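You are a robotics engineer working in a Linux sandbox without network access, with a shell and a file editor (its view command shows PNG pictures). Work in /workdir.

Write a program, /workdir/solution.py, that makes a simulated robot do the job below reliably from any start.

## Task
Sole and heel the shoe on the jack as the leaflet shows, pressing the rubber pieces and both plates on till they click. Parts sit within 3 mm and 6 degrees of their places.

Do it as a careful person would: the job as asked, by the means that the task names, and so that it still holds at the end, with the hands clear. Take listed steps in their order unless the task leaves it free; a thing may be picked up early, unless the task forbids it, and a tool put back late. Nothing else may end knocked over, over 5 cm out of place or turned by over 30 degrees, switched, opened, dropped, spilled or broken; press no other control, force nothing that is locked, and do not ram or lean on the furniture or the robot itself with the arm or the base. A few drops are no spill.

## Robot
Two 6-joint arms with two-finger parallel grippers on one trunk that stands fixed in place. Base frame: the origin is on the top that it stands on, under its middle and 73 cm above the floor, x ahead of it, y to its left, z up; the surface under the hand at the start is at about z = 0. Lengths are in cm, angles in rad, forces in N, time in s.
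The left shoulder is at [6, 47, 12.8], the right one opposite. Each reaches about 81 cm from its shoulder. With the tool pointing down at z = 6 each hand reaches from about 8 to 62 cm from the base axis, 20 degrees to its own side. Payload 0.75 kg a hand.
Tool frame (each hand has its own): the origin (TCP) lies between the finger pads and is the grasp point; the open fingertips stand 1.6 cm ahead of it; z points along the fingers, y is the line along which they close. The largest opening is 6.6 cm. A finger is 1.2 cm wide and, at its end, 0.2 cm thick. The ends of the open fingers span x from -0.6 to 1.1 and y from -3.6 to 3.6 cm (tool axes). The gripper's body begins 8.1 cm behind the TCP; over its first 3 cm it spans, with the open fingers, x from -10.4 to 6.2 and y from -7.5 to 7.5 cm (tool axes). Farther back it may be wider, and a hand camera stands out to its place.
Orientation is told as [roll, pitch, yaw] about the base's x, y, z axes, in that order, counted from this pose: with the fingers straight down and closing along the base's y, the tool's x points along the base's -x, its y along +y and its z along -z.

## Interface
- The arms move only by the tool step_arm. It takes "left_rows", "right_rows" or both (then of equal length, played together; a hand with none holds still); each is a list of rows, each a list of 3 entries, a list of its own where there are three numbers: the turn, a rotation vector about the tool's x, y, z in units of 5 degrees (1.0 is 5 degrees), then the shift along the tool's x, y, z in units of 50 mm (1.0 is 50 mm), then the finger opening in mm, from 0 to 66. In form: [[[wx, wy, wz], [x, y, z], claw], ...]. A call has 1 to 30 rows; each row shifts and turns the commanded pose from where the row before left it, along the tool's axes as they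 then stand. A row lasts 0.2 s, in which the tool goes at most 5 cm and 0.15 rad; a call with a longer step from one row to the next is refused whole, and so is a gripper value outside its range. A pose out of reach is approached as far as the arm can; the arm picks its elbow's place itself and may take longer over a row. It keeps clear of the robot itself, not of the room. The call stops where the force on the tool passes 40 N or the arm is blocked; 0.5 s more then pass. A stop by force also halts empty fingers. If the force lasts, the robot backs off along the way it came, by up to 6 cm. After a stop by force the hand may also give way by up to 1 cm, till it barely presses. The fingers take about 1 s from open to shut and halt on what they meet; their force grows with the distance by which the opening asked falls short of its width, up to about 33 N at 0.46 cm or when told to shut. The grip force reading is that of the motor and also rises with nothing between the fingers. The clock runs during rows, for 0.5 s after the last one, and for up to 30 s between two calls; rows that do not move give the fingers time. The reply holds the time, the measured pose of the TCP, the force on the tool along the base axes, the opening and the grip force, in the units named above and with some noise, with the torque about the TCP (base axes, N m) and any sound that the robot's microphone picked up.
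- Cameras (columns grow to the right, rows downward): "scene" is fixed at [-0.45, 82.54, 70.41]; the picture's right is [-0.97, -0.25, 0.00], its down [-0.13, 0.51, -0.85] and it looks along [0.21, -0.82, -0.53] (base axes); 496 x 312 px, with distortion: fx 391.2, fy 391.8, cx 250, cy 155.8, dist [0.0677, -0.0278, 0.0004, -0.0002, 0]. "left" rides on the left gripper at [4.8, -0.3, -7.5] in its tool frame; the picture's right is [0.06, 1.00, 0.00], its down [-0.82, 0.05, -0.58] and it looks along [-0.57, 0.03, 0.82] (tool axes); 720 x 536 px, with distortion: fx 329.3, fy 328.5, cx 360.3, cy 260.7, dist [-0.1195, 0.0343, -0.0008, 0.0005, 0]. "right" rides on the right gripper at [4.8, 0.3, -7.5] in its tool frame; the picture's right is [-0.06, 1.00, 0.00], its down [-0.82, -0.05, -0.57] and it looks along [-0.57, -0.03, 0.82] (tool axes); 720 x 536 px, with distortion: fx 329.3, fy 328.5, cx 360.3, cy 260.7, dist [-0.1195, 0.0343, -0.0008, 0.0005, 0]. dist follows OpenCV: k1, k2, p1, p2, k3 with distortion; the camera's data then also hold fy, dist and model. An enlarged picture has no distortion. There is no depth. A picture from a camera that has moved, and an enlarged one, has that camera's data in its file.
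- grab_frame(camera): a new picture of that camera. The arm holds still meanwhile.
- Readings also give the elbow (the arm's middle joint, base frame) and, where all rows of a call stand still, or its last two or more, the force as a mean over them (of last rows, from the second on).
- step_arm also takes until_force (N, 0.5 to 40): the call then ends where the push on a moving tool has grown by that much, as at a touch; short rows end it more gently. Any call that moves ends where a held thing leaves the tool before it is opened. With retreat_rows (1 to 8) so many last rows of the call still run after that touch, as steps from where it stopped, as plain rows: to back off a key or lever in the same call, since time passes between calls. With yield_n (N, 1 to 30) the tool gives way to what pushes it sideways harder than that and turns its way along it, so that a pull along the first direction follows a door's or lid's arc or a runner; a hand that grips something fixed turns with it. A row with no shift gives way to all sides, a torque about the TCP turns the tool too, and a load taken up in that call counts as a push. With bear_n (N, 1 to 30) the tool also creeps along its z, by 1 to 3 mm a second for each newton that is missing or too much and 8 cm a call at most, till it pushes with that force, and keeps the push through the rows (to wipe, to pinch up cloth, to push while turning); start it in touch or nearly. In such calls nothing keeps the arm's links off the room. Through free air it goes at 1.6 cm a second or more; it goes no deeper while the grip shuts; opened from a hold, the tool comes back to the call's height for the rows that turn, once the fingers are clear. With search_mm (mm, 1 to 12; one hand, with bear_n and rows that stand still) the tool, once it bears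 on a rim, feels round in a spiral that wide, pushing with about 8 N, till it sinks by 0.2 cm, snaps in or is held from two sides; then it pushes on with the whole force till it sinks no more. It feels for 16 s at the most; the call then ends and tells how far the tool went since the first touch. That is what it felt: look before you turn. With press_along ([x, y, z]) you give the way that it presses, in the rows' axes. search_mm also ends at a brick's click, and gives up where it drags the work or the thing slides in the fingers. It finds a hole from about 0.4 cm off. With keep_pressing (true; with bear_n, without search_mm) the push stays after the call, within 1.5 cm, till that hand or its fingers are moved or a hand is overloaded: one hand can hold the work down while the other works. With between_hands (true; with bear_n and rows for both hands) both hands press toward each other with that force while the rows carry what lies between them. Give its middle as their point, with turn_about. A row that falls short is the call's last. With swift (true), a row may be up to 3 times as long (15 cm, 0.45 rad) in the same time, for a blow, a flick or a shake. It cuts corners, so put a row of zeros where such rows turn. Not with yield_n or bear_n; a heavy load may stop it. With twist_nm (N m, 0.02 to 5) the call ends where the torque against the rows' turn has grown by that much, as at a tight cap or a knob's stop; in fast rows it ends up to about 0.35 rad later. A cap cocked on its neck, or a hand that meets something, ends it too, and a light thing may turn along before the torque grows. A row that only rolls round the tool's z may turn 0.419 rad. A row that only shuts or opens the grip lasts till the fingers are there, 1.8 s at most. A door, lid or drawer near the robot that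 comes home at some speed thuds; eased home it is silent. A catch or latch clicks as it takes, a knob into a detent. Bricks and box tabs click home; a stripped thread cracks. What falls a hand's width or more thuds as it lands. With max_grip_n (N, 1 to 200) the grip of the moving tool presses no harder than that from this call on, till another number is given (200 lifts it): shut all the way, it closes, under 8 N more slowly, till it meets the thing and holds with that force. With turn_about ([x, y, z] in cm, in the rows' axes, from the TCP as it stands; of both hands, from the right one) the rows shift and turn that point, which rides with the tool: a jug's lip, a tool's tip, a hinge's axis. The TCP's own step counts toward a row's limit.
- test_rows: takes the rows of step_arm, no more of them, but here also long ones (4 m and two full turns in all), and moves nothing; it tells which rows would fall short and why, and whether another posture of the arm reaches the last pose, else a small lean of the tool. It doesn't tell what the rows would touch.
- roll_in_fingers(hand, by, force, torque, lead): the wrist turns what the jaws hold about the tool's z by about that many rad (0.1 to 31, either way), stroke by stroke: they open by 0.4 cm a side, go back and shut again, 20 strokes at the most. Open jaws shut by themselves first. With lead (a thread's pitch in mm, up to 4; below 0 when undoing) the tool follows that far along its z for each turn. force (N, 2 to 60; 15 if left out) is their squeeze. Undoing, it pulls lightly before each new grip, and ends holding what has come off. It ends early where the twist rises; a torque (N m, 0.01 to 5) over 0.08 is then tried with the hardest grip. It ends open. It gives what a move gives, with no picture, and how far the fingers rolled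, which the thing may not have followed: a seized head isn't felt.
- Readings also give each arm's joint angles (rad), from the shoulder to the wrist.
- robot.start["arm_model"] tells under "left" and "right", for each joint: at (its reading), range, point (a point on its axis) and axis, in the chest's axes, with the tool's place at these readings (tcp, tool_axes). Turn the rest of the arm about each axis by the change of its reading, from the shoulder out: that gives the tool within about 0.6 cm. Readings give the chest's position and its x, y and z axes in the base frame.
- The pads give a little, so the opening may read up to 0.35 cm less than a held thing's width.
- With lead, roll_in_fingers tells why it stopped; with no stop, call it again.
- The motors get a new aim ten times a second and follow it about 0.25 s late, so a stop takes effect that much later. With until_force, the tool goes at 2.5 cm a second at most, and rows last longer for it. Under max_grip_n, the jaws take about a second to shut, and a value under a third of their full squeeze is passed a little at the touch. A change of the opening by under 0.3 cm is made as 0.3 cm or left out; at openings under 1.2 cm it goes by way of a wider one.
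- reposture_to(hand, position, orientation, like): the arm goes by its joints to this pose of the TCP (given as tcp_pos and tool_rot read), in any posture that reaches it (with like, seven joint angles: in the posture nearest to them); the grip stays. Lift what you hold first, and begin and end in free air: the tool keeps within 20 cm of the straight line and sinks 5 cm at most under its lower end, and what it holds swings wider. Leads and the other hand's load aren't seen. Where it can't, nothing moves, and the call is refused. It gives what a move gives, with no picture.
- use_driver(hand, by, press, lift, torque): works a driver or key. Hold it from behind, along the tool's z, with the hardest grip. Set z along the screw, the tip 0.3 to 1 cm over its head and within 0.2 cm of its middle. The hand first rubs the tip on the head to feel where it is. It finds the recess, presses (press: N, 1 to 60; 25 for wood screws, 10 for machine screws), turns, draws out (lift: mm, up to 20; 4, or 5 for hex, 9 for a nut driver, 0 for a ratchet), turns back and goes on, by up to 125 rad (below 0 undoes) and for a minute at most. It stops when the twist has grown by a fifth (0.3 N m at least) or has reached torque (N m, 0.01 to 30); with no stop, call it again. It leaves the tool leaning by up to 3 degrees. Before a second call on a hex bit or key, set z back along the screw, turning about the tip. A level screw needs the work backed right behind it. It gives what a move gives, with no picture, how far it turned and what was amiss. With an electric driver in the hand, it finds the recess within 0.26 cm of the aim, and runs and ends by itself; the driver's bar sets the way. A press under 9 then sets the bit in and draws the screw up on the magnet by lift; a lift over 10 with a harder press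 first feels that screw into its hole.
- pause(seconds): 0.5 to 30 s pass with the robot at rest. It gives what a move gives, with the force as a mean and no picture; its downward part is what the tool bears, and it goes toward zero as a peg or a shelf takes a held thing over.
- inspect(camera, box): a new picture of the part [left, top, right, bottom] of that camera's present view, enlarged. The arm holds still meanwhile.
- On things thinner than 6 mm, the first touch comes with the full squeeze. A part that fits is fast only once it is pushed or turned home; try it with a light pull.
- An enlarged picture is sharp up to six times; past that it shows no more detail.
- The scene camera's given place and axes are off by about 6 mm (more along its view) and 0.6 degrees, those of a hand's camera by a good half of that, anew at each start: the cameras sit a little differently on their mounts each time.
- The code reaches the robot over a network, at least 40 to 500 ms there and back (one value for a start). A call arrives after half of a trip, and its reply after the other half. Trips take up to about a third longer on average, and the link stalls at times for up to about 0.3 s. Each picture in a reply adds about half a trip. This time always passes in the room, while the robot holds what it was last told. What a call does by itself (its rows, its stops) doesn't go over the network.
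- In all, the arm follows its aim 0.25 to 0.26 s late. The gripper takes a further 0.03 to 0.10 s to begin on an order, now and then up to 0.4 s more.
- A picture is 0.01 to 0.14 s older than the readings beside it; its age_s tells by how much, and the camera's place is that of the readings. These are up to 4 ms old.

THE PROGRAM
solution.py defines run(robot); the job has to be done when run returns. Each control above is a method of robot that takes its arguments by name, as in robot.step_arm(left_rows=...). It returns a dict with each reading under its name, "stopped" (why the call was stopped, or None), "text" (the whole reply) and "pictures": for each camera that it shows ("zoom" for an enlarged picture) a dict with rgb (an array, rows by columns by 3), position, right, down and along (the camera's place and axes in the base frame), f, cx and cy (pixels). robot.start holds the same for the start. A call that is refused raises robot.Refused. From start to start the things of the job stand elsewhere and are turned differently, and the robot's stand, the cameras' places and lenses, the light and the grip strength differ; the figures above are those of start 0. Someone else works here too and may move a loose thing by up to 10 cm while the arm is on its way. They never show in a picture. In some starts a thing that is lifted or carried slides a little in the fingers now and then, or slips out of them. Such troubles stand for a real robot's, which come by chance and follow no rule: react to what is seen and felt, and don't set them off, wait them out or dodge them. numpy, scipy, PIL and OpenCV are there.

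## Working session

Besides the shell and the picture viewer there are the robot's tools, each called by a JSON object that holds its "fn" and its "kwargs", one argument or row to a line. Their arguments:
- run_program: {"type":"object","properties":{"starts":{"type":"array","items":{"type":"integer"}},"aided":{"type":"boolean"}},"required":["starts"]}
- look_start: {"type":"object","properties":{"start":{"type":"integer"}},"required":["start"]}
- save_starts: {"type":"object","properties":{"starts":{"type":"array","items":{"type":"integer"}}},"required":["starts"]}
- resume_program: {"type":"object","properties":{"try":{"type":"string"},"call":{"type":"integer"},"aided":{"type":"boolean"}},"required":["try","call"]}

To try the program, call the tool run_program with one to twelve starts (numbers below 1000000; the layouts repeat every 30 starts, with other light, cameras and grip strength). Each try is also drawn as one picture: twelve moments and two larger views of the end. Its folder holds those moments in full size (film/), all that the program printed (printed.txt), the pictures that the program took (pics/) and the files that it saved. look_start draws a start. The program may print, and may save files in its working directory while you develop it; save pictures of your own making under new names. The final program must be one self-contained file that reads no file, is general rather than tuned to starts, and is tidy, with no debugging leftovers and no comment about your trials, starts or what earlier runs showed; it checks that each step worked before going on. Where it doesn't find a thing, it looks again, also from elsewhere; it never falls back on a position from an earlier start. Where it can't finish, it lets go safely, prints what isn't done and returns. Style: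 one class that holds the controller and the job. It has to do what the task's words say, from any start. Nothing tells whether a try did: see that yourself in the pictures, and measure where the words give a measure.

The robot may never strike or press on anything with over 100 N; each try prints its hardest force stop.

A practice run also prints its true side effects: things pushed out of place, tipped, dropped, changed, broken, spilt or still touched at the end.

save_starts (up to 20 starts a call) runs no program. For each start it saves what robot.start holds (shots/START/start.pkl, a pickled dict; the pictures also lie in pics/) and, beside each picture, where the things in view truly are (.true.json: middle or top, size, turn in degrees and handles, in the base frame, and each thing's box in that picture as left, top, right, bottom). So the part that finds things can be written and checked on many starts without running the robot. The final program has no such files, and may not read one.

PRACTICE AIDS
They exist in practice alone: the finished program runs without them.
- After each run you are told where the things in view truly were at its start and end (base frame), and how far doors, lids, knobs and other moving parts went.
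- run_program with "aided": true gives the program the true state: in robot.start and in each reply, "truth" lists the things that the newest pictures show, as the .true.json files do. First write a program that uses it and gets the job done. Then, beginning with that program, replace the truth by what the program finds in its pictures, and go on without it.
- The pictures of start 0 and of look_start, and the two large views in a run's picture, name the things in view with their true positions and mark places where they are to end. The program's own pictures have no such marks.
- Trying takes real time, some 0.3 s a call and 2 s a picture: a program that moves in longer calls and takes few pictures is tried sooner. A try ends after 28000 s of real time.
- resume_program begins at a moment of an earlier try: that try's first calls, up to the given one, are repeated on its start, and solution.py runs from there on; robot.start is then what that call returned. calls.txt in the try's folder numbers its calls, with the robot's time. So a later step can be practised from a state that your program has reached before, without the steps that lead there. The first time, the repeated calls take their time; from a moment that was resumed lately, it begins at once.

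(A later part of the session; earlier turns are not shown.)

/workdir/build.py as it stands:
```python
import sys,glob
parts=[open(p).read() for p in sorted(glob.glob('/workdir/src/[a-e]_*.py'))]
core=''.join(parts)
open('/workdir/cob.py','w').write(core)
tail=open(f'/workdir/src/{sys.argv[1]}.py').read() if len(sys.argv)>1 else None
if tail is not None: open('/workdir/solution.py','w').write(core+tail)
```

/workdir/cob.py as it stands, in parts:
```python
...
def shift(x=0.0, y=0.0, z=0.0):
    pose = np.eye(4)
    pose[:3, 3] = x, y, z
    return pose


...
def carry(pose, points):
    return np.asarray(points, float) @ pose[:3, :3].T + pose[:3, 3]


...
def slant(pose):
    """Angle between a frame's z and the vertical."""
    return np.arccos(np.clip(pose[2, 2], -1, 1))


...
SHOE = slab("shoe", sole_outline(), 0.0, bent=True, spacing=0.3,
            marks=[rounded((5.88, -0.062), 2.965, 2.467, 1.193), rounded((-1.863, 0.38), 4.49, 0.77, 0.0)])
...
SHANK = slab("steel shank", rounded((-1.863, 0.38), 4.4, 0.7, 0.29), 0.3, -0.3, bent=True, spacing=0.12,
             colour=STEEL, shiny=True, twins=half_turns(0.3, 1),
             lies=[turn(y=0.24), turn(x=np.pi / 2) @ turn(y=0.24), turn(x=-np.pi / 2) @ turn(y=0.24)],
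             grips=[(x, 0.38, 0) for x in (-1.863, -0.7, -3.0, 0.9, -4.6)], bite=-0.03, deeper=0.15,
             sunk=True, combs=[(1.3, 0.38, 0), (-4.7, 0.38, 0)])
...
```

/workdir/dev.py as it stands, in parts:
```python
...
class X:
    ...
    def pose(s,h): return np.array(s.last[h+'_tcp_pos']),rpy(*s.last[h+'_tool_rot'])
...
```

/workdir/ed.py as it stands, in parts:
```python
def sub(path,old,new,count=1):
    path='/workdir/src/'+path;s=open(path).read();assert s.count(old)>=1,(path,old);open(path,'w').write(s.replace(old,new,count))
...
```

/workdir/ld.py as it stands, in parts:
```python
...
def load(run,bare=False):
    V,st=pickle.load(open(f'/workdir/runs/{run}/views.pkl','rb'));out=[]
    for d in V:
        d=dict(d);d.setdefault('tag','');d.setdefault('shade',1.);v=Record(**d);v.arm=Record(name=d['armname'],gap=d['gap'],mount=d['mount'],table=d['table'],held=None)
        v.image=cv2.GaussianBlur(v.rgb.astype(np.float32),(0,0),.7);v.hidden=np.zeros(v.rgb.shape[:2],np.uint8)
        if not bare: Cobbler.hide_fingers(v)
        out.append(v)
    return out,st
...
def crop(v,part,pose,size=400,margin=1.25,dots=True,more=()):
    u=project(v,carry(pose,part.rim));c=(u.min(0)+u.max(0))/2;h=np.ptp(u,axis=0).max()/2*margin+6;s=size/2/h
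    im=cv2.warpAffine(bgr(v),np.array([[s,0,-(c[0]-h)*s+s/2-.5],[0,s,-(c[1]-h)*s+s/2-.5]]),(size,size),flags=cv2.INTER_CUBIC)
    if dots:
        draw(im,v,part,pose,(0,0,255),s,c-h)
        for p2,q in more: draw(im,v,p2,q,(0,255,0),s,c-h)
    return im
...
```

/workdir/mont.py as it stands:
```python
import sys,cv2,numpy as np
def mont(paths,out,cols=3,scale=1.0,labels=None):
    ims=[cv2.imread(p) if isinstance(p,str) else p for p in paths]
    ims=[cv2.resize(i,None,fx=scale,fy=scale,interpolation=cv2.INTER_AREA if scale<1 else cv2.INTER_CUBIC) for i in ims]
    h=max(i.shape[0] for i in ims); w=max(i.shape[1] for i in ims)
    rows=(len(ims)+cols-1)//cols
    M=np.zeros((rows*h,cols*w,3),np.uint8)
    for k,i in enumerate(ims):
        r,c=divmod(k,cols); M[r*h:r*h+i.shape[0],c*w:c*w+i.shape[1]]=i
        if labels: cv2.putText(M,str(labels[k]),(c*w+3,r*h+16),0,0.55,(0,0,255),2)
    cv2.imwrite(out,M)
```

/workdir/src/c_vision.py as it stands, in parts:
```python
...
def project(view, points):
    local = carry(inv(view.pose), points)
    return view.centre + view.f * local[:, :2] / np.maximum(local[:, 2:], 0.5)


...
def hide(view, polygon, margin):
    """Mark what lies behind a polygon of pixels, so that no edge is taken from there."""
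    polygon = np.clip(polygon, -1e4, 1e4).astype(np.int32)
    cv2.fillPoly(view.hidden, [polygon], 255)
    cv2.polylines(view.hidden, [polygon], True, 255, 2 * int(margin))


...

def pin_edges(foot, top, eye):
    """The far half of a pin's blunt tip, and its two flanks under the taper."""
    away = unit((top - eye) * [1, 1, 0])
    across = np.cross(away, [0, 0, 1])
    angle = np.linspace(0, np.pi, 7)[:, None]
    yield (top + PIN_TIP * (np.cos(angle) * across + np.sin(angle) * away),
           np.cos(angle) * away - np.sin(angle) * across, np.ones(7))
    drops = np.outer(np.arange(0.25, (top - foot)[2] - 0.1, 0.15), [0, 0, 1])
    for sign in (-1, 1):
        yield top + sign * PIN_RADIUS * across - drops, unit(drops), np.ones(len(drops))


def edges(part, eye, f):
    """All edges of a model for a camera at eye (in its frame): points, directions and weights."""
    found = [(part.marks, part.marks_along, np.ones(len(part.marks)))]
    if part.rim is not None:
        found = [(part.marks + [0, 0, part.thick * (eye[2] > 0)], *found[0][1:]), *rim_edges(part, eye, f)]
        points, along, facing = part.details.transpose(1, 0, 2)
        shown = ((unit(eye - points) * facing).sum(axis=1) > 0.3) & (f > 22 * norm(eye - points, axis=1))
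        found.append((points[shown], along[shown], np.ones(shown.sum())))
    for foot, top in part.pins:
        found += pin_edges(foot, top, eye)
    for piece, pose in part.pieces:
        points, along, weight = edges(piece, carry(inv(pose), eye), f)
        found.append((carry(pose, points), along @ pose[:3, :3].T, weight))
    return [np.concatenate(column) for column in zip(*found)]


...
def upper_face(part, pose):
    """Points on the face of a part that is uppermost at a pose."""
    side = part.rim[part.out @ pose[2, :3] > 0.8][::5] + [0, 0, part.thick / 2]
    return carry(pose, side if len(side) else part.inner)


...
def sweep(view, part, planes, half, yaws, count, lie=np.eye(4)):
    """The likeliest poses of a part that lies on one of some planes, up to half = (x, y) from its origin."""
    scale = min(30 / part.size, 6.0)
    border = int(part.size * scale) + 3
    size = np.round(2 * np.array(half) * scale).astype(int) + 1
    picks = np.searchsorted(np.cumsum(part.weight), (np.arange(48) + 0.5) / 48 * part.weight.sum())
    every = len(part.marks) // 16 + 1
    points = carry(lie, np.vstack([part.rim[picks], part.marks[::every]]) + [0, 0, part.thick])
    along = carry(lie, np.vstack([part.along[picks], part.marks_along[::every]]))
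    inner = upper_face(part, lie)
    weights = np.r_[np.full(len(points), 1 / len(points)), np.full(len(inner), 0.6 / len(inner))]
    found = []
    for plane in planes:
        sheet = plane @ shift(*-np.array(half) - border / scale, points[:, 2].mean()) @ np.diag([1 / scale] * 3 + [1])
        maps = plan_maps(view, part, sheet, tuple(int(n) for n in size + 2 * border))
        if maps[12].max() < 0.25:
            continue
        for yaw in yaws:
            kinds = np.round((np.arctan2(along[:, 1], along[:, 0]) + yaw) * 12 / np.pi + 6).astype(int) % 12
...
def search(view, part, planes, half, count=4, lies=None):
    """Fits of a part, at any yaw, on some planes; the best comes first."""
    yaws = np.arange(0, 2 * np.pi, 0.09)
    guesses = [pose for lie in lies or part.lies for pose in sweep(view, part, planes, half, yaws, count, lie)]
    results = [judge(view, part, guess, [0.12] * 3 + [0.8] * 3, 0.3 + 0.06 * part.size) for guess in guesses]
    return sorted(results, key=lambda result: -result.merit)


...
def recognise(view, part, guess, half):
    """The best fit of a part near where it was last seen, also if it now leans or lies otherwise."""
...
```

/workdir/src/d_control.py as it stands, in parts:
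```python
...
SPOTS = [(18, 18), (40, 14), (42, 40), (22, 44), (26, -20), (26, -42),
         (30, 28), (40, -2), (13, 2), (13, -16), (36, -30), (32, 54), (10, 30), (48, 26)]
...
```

View /workdir/v/a.png

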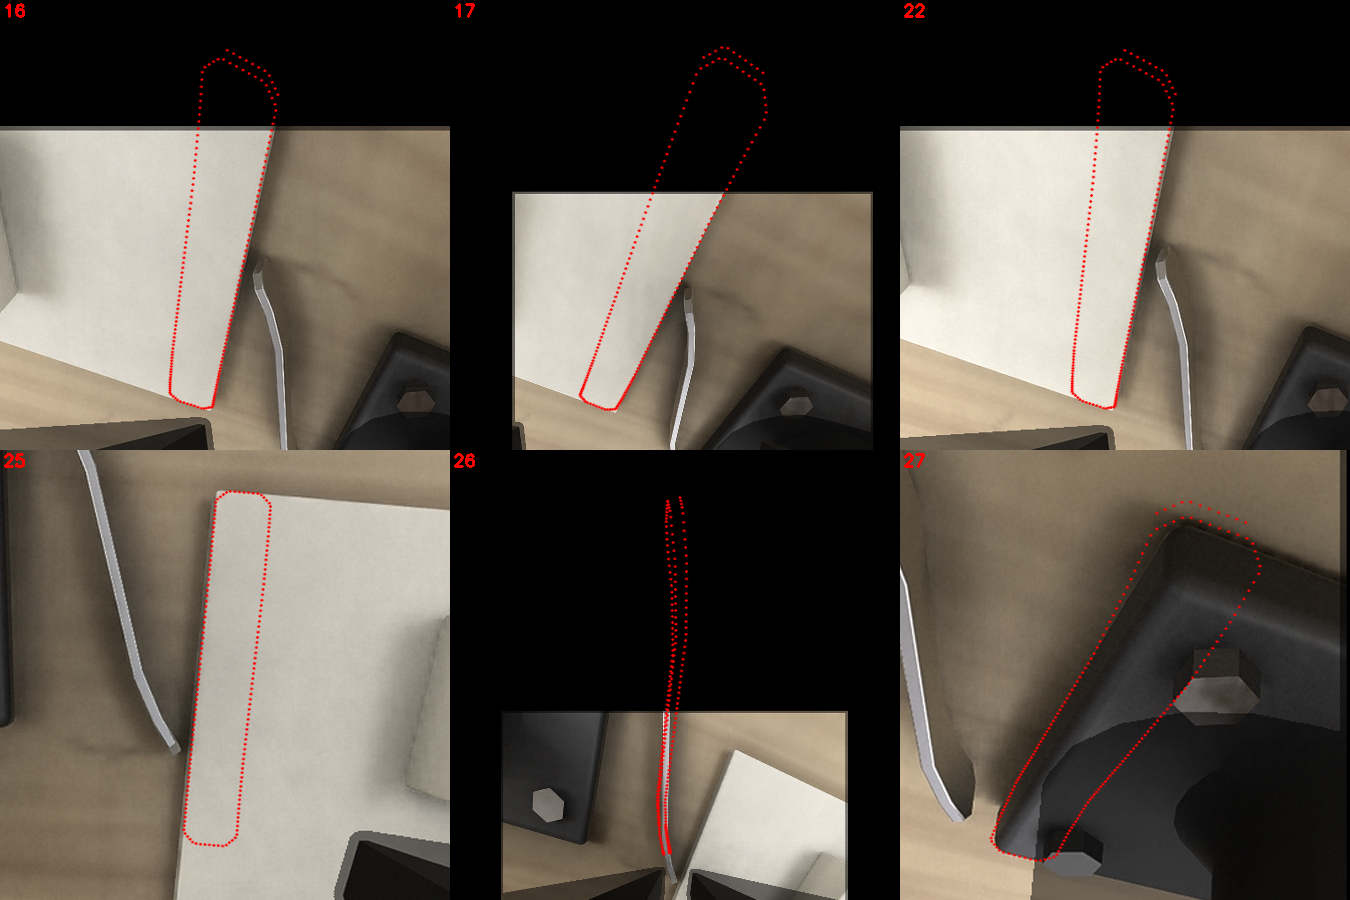

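```bash
cd /workdir && cat > t.py <<'E'
from ld import *
from mont import mont
V,st=load('038_start65');ims=[];L=[]
def mask(v):
    top=carry(v.shoe@SHOE.seat,SHOE.rim[::4]);sc=np.vstack([top,top*[1,1,0]+[0,0,1.5]])
    if carry(inv(v.pose),sc)[:,2].min()>1: hide(v,cv2.convexHull(project(v,sc).astype(np.float32))[:,0],3)
for k in (10,11,16,17,22,25):
    v=V[k];
    if k<12: v.table=[a for a in st['arms'] if a['name']==v.armname][0]['table']
    mask(v)
    R=search(v,SHANK,[shift(28.4,19.2,z) for z in (0.7,)],(3,3),4,SHANK.lies[1:])
    r=R[0]
    print(k,v.tag,['%.2f sup %.2f col %.2f seen %.2f'%(r.merit,r.support,r.colour,r.seen) for r in R[:2]],r.pose[:3,3],np.degrees(slant(r.pose)), [np.round(t[:3,3],1) for t in v.things[:1]])
    ims.append(crop(v,SHANK,r.pose,450));L.append(str(k))
mont(ims,'v/a.png',3,1,L)
E
python t.py; grep -n "def seek" -A75 src/e_job2.py
```

```text
16:    def seek_on_shoe(self, thing):
17-        """Look whether a thing that was lost over the shoe lies on it."""
18-        self.shoe = self.home
19-        part, seat = thing.part, self.shoe @ self.seat_of(thing.part)
20-        arm = self.look_at(seat[:3, 3], 14 + part.size, 0.25)
21-        if arm is not None:
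22-            view = self.photo(arm, carry(seat, part.rim + 5 * unit(part.rim * [1, 1, 0])))
23-            guesses = [(seat, 1.5), (shift(z=1.0) @ seat, 5.0), (shift(*thing.last[:2, 3] - seat[:2, 3], 2.2) @ seat, 5.0)]
24-            best = max((recognise(view, part, guess, half) for guess, half in guesses), key=lambda result: result.merit)
25-            self.say("on shoe", view.n, "merit %.2f colour %.2f" % (best.merit, best.colour), (inv(seat) @ best.pose)[:3, 3])
26-            # The bare shoe has the outsole's shape and colour, but it shows the shank.
27-            shank = judge(view, SHANK, self.shoe @ SHANK.seat, [0.01] * 3 + [0.2] * 3, 0.3)
28-            bare = part is OUTSOLE and shank.colour > 0.3 and under(part, best.pose, [shank.pose[:3, 3]])[0]
29-            if best.merit > 0.55 and best.colour > 0.3 and best.pose[2, 3] > seat[2, 3] - 2 and not bare:
30-                absorb(thing, view, best)
31-
32:    def seek(self, thing):
33-        """Look for a thing until there is a hint of it: about where it last was, all over, and under the outsole."""
34-        if thing.pose is not None:
35-            return
36-        spots = [tuple(inv(frame)[:2, 3]) for frame, _ in self.furniture["boards"]] + SPOTS[6:] + SPOTS[:6]
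37-        if thing.last is not None:
38-            x, y, z = thing.last[:3, 3]
39-            if z > SEAT_HEIGHT - 2 and gaps(self.furniture["shoe"], np.array([[x, y, SEAT_HEIGHT]]))[0] < 4:
40-                self.seek_on_shoe(thing)
41-                x, y, _ = carry(self.shoe, carry(inv(self.shoe), (x, y, 0)) * [1, 0, 0])
42-                near = [carry(shift(x, y) @ turn(z=turn_of(self.shoe)[2]), (0, side, 0))[:2] for side in (12, -11)]
43-            else:
44-                near = [(x, y)]
45-            spots = near + sorted(spots, key=lambda spot: norm(np.subtract(spot, (x, y))))
46-        for spot in spots:
47-            if thing.pose is None and all(norm(np.subtract(spot, other)) > 3 for other in thing.looked):
48-                thing.looked.append(spot)
49-                self.survey([np.add(spot, [(0, 0), (3, -4), (-2, 4)][self.searches])], 0.55 - 0.1 * self.searches)
50-        if thing.pose is None:
51-            self.searches, thing.looked = self.searches + 1, []
52-            outsole = self.things[LEAFLET_ORDER.index(OUTSOLE)]
53-            if self.searches == 1 and outsole.pose is not None and not outsole.done:
54-                self.move(outsole, True)
55-            raise Halt(f"the {thing.part.name} was not found")
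56-
57-    def examine(self, arm, thing, half):
58-        """Measure a loose thing from where the hand is; false if it is not seen there."""
59-        part = thing.part
60-        around = carry(thing.pose, part.rim + half * unit(part.rim * [1, 1, 0]))
61-        view = self.photo(arm, around) if thing.pose[2, 3] > SEAT_HEIGHT - 3 else self.table_view(arm, around)
62-        result = recognise(view, part, thing.pose, half)
63-        self.say("examine", view.n, part.name, "merit %.2f sup %.2f seen %.2f" % (result.merit, result.support, result.seen), result.pose[:3, 3], "slant %.1f" % np.degrees(slant(result.pose)))
64-        if result.merit > 0.45:
65-            absorb(thing, view, result)
66-            thing.support = result.support
67-        return result.merit > 0.45
68-
69-    # ------------------------------------------------------------------------ planning how to hold a thing
70-
71-    def seat_of(self, part):
72-        """A part's place in the shoe frame; one with pegs follows the layer that has the holes for them."""
73-        if not part.pegs:
74-            return part.seat
75-        base, _ = footing(self.layers, part)
76-        return base.pose @ inv(base.part.seat) @ part.seat
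77-
78-    def above_ground(self, points):
79-        return gaps([TABLE] + self.furniture["boards"], points).min()
80-
81-    def efforts(self, holds, pose, among, costs=0.0, blocks=None, inertia=0.0, every=False):
82-        """What each hold of a part at this pose costs each arm on top of some costs; infinite where it cannot be had.
83-
84-        Only the holds marked in among are looked at. Given blocks, the room for the hand counts too:
85-        for every hold, or just until the cheapest is known; the more often no hold was found, the less room will do.
86-        inertia is the cost of moving the joints there.
87-        """
88-        tools = pose @ holds.tool
89-        costs = np.where(among & (tools[:, 2, 2] < -0.55), costs, np.full((2, 1), np.inf))
90-        for arm, row in zip(self.arms, costs):
91-            left = np.isfinite(row)
92-            if left.any():
93-                q, above = (self.joints_for(arm, shift(z=height) @ tools[left]) for height in (0, 3))
94-                possible = in_range(q, 0.08) & in_range(above, 0.06)
95-                row[left] += np.where(possible, strain(above) + inertia * norm(above - arm.q, axis=1), np.inf)
96-        least, need = np.inf, np.interp(self.stumped, (1, 5), (0.85, 0.25))
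97-        for side, k in sorted(np.argwhere(np.isfinite(costs)), key=lambda at: costs[tuple(at)]) if blocks else ():
98-            if costs[side, k] > least and not every:
99-                break
100-            arm, opening = self.arms[side], min(holds.width[k] + 1.0, OPEN)
101-            sunk = max(-self.above_ground(fingertips(tools[k], opening)), 0)
102-            way = [pose @ holds.gate[k] @ shift(z=-4), shift(z=0.45 + sunk) @ tools[k]]
103-            way += [shift(z=0.45 + sunk) @ pose @ holds.gate[k]] * bool((holds.gate[k] != holds.tool[k]).any())
104-            room = min(self.clearance(arm, self.joints_for(arm, tool), blocks, opening, slack=0.8) for tool in way)
105-            roomy = self.clearance(arm, self.joints_for(arm, way[0]), self.furniture["shoe"], opening, slack=9.0)
106-            costs[side, k] += 2 * max(1.2 - room, 0) + 0.5 * max(2.5 - roomy, 0) + sunk if room > need else np.inf
107-            least = min(least, costs[side, k])Traceback (most recent call last):
  File "/workdir/t.py", line 13, in <module>
    print(k,v.tag,['%.2f sup %.2f col %.2f seen %.2f'%(r.merit,r.support,r.colour,r.seen) for r in R[:2]],r.pose[:3,3],np.degrees(slant(r.pose)), [np.round(t[:3,3],1) for t in v.things[:1]])
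                                                                                                                                                            ~^^^^^^
TypeError: 'NoneType' object is not subscriptable
```

View /workdir/v/a.png

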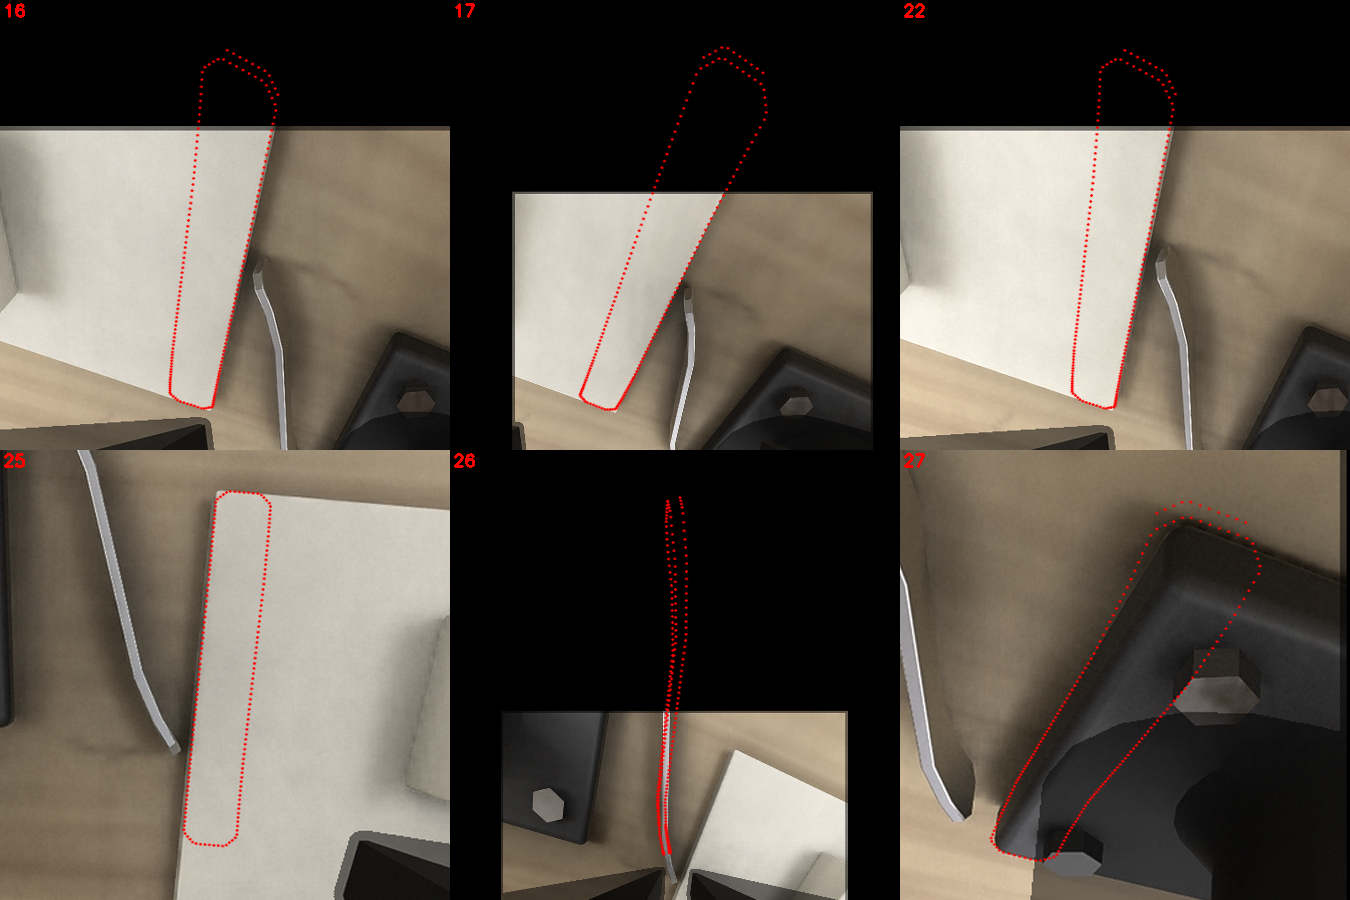

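```bash
cd /workdir && sed -i 's/, \[np.round(t\[:3,3\],1) for t in v.things\[:1\]\])/, None if k<12 or v.things[0] is None else (v.things[0][:3,3],np.degrees(slant(v.things[0]))))/' t.py && python t.py
```

```text
10  ['0.65 sup 0.79 col 0.65 seen 0.72', '0.34 sup 0.56 col 0.19 seen 0.84'] [27.81  18.852  1.266] 95.58762318365734 None
11  ['0.49 sup 0.62 col 0.45 seen 1.00', '0.47 sup 0.92 col 0.11 seen 1.00'] [30.423 21.478 -0.092] 84.58217892283733 None
16  ['0.50 sup 0.52 col 0.91 seen 1.00', '0.38 sup 0.39 col 0.92 seen 1.00'] [26.387 18.834 -0.794] 72.38523588588727 (array([28.963, 19.338,  2.651]), np.float64(93.64944458229989))
17  ['0.52 sup 0.59 col 0.95 seen 0.65', '0.25 sup 0.27 col 0.76 seen 1.00'] [27.159 18.429  0.131] 89.27142858763814 (array([32.287, 21.961,  2.084]), np.float64(13.701012098315534))
22  ['0.68 sup 0.69 col 0.97 seen 1.00', '0.37 sup 0.50 col 0.35 seen 1.00'] [26.39  19.152 -0.678] 107.48629669389767 (array([28.963, 19.338,  2.651]), np.float64(93.64944458229989))
25  ['0.74 sup 0.80 col 0.93 seen 0.72', '0.52 sup 0.58 col 0.97 seen 0.69'] [28.25  18.96   0.321] 87.3424494846052 (array([31.728, 21.994,  1.608]), np.float64(14.241659440493798))
```

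View /workdir/v/a.png

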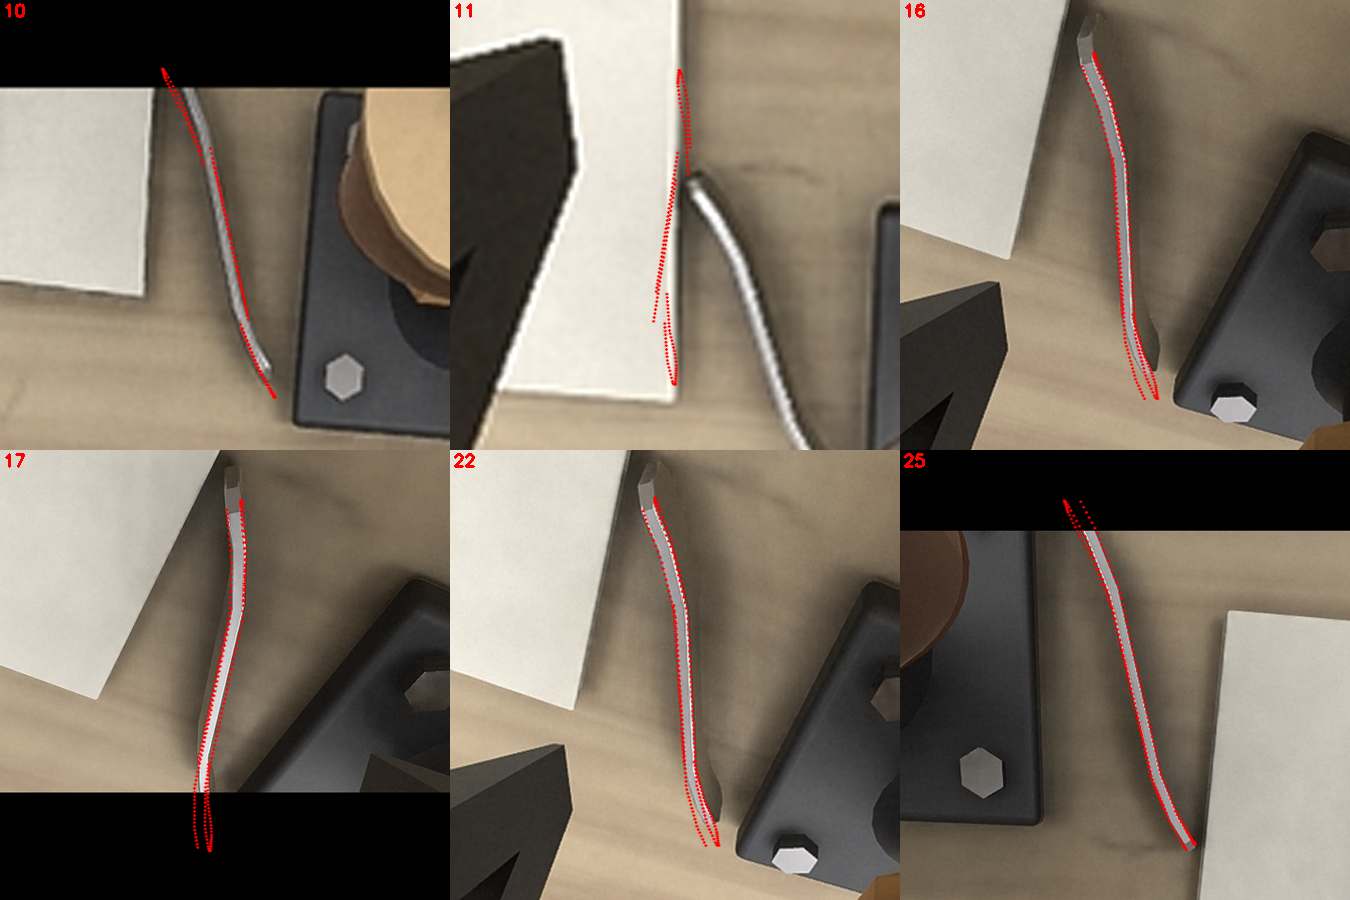

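```bash
cd /workdir && cat ed.py && cat > e2.py <<'E'
from ed import *
sub(C,'''def pin_edges(foot, top, eye):''','''def flank_edges(part, side):
    """The outline of a strip's narrow side; seen edge on, its broad faces only mirror what is around."""
    long = part.out[:, 1] * side > 0.99
    points, along = part.rim[long], part.along[long]
    ends = [end + [0, 0, z] for end in (points[0], points[-1]) for z in np.linspace(0.3, 0.7, 3) * part.thick]
    return (np.vstack([points, points + [0, 0, part.thick], ends]), np.vstack([along, along, [(0, 0, 1)] * 6]),
            np.r_[np.ones(2 * len(points)), np.full(6, 4.0)])


def edge_on(part, eye):
    return part is SHANK and abs(eye[1]) > 1.6 * abs(eye[2] - 0.25 * eye[0])


def pin_edges(foot, top, eye):''')
sub(C,'''    found = [(part.marks, part.marks_along, np.ones(len(part.marks)))]
''','''    if edge_on(part, eye):
        return flank_edges(part, np.sign(eye[1]))
    found = [(part.marks, part.marks_along, np.ones(len(part.marks)))]
''')
sub(C,'''    inner = upper_face(part, lie)
    weights''','''    if edge_on(part, lie[2]):
        points, along = (carry(lie, each[::3]) for each in flank_edges(part, np.sign(lie[2, 1]))[:2])
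    inner = upper_face(part, lie)
    weights''')
E
PYTHONPATH=. python e2.py && python build.py x_first && python t.py
```

```text
def sub(path,old,new,count=1):
    path='/workdir/src/'+path;s=open(path).read();assert s.count(old)>=1,(path,old);open(path,'w').write(s.replace(old,new,count))
def between(path,a,b,new):
    path='/workdir/src/'+path;s=open(path).read();i=s.index(a);j=s.index(b,i);open(path,'w').write(s[:i]+new+s[j:])
A,B,C,D,E,F='a_base.py','b_shapes.py','c_vision.py','d_control.py','e_job.py','e_job2.py'
10  ['0.90 sup 0.98 col 0.77 seen 0.80', '0.66 sup 0.74 col 0.67 seen 0.81'] [28.192 19.026  0.856] 89.92534127266299 None
11  ['0.81 sup 0.89 col 0.74 seen 0.99', '0.58 sup 0.66 col 0.66 seen 0.85'] [28.406 18.885  1.068] 87.57369097727101 None
16  ['0.84 sup 0.85 col 0.94 seen 1.00', '0.27 sup 0.37 col 0.36 seen 1.00'] [28.189 18.873  0.504] 99.05583329995856 (array([28.963, 19.338,  2.651]), np.float64(93.64944458229989))
17  ['0.56 sup 0.57 col 0.95 seen 0.83', '0.53 sup 0.56 col 0.92 seen 0.76'] [27.729 18.778 -0.134] 82.10111449877215 (array([32.287, 21.961,  2.084]), np.float64(13.701012098315534))
22  ['0.61 sup 0.62 col 0.97 seen 1.00', '0.30 sup 0.38 col 0.44 seen 1.00'] [29.296 18.966  1.566] 103.06427293217335 (array([28.963, 19.338,  2.651]), np.float64(93.64944458229989))
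25  ['0.78 sup 0.79 col 0.93 seen 0.85', '0.49 sup 0.50 col 0.94 seen 0.81'] [28.42  18.761  0.757] 106.22148889840395 (array([31.728, 21.994,  1.608]), np.float64(14.241659440493798))
```

View /workdir/v/a.png

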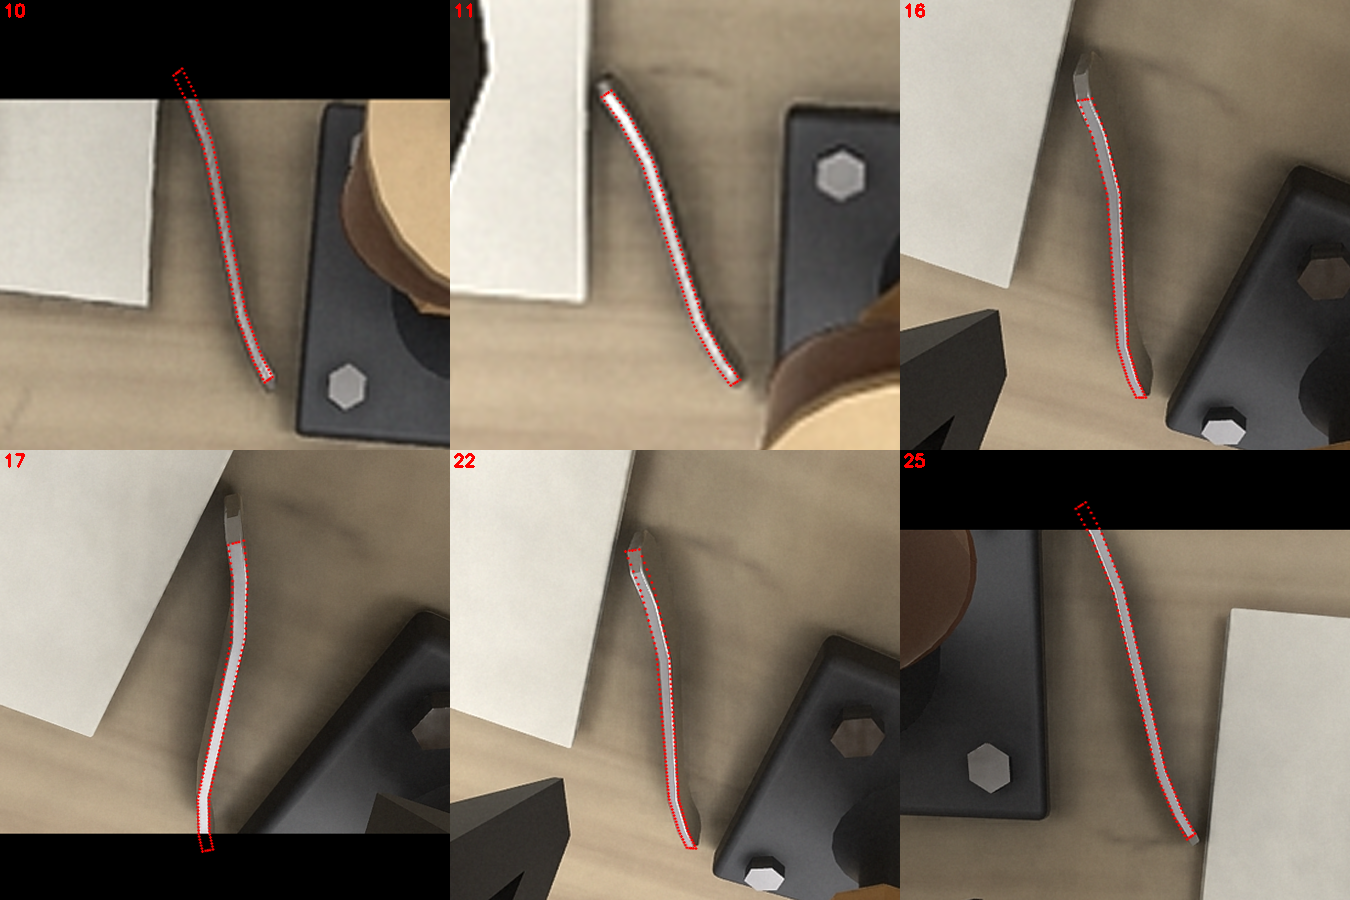

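```bash
cd /workdir && cat > t.py <<'E'
from ld import *
from mont import mont
V,st=load('038_start65');ims=[];L=[]
def mask(v):
    top=carry(v.shoe@SHOE.seat,SHOE.rim[::4]);sc=np.vstack([top,top*[1,1,0]+[0,0,1.5]])
    if carry(inv(v.pose),sc)[:,2].min()>1: hide(v,cv2.convexHull(project(v,sc).astype(np.float32))[:,0],3)
for k in range(10,16):
    v=V[k];v.table=[a for a in st['arms'] if a['name']==v.armname][0]['table'];mask(v)
    R=search(v,SHANK,[shift(*SPOTS[k-10],1.2)],(22,33),8)
    if k==10: g=R[0].pose
    print(k,[('%.2f'%r.merit,np.round(r.pose[:3,3],1).tolist()) for r in R[:2]])
for k in (16,17,22,25,26,27):
    v=V[k];mask(v)
    r=recognise(v,SHANK,g,2.5);print(k,'%.2f sup %.2f col %.2f seen %.2f'%(r.merit,r.support,r.colour,r.seen),r.pose[:3,3],np.degrees(slant(r.pose)))
    v.rgb=np.where(v.hidden[...,None]>0,v.rgb//2,v.rgb);ims.append(crop(v,SHANK,r.pose,450));L.append(str(k))
mont(ims,'v/a.png',3,1,L)
E
python t.py; cat ts.py
```

```text
10 [('0.90', [28.1, 19.0, 1.2]), ('0.66', [27.9, 19.0, 1.2])]
11 [('0.81', [28.5, 18.8, 1.4]), ('0.48', [30.4, 19.8, 1.2])]
12 [('0.62', [52.0, 68.2, 2.3]), ('0.56', [39.1, 68.9, 1.2])]
13 [('0.72', [28.4, 19.2, 0.9]), ('0.58', [31.6, 48.8, 0.6])]
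14 [('0.50', [17.5, -38.1, 1.0]), ('0.47', [28.0, -42.9, 1.0])]
15 [('0.61', [20.5, -42.8, 0.4]), ('0.45', [17.7, -38.2, 1.1])]
16 0.85 sup 0.86 col 0.94 seen 1.00 [28.359 18.837  0.699] 103.7027018596722
17 0.43 sup 0.43 col 0.95 seen 0.81 [29.089 19.357  1.487] 89.82346719593767
22 0.85 sup 0.86 col 0.96 seen 1.00 [28.237 18.843  0.536] 102.69387084159446
25 0.88 sup 0.89 col 0.94 seen 0.85 [28.321 18.895  1.062] 64.2076815320303
26 0.46 sup 0.57 col 0.48 seen 0.89 [30.463 21.71   1.965] 35.54590898808991
27 0.80 sup 0.82 col 0.92 seen 1.00 [28.235 18.868  0.604] 100.72654983920344
from ld import *
import tplan,sys,time,cob,os
from multiprocessing import Pool
RUNS=[r for r in sorted(os.listdir('runs')) if r[:3]>='026' and os.path.exists(f'runs/{r}/views.pkl')]
def prep(run):
    V,st=load(run);S=[v for v in V if v.shade<1 and all(t is None for t in v.things)][-6:]
    if len(S)<6: return None
    for v,spot in zip(S,SPOTS):
        v.table=[a for a in st['arms'] if a['name']==v.armname][0]['table'];v.spot=spot
        top=carry(v.shoe@SHOE.seat,SHOE.rim[::4]);sc=np.vstack([top,top*[1,1,0]+[0,0,1.5]])
        if carry(inv(v.pose),sc)[:,2].min()>1: hide(v,cv2.convexHull(project(v,sc).astype(np.float32))[:,0],3)
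    return S
def one(run):
    S=prep(run)
    if S is None: return run,None
    T=tplan.truth(int(run.split('start')[1].split('_')[0])%30);out=[]
    for name in NAMES:
        part=P[name];tr=np.array([t['centre'] for t in T if t['name']==name]).reshape(-1,3);t0=time.time()
        H=[r for v in S for r in search(v,part,[shift(*v.spot,1.2)],(22,33),COUNT) if r.pose[0,3]>2]
        d=np.array([norm(tr[:,:2]-r.pose[:2,3],axis=1).min() if len(tr) else 9 for r in H]);m=np.array([r.merit for r in H])
        out.append('%s %.2f(%d)/%.2f %.0fs'%(name.split()[1][:4],m[d<1.6].max(initial=0),(m[d<1.6]>.5).sum(),m[d>=1.6].max(initial=0),time.time()-t0))
    return run,out
NAMES=['steel toe plate','brass heel plate'];COUNT=int(sys.argv[1])
if __name__=='__main__':
  with Pool(2) as p:
    for run,o in p.imap(one,RUNS):
        if o: print(run,' | '.join(o),flush=True)
```

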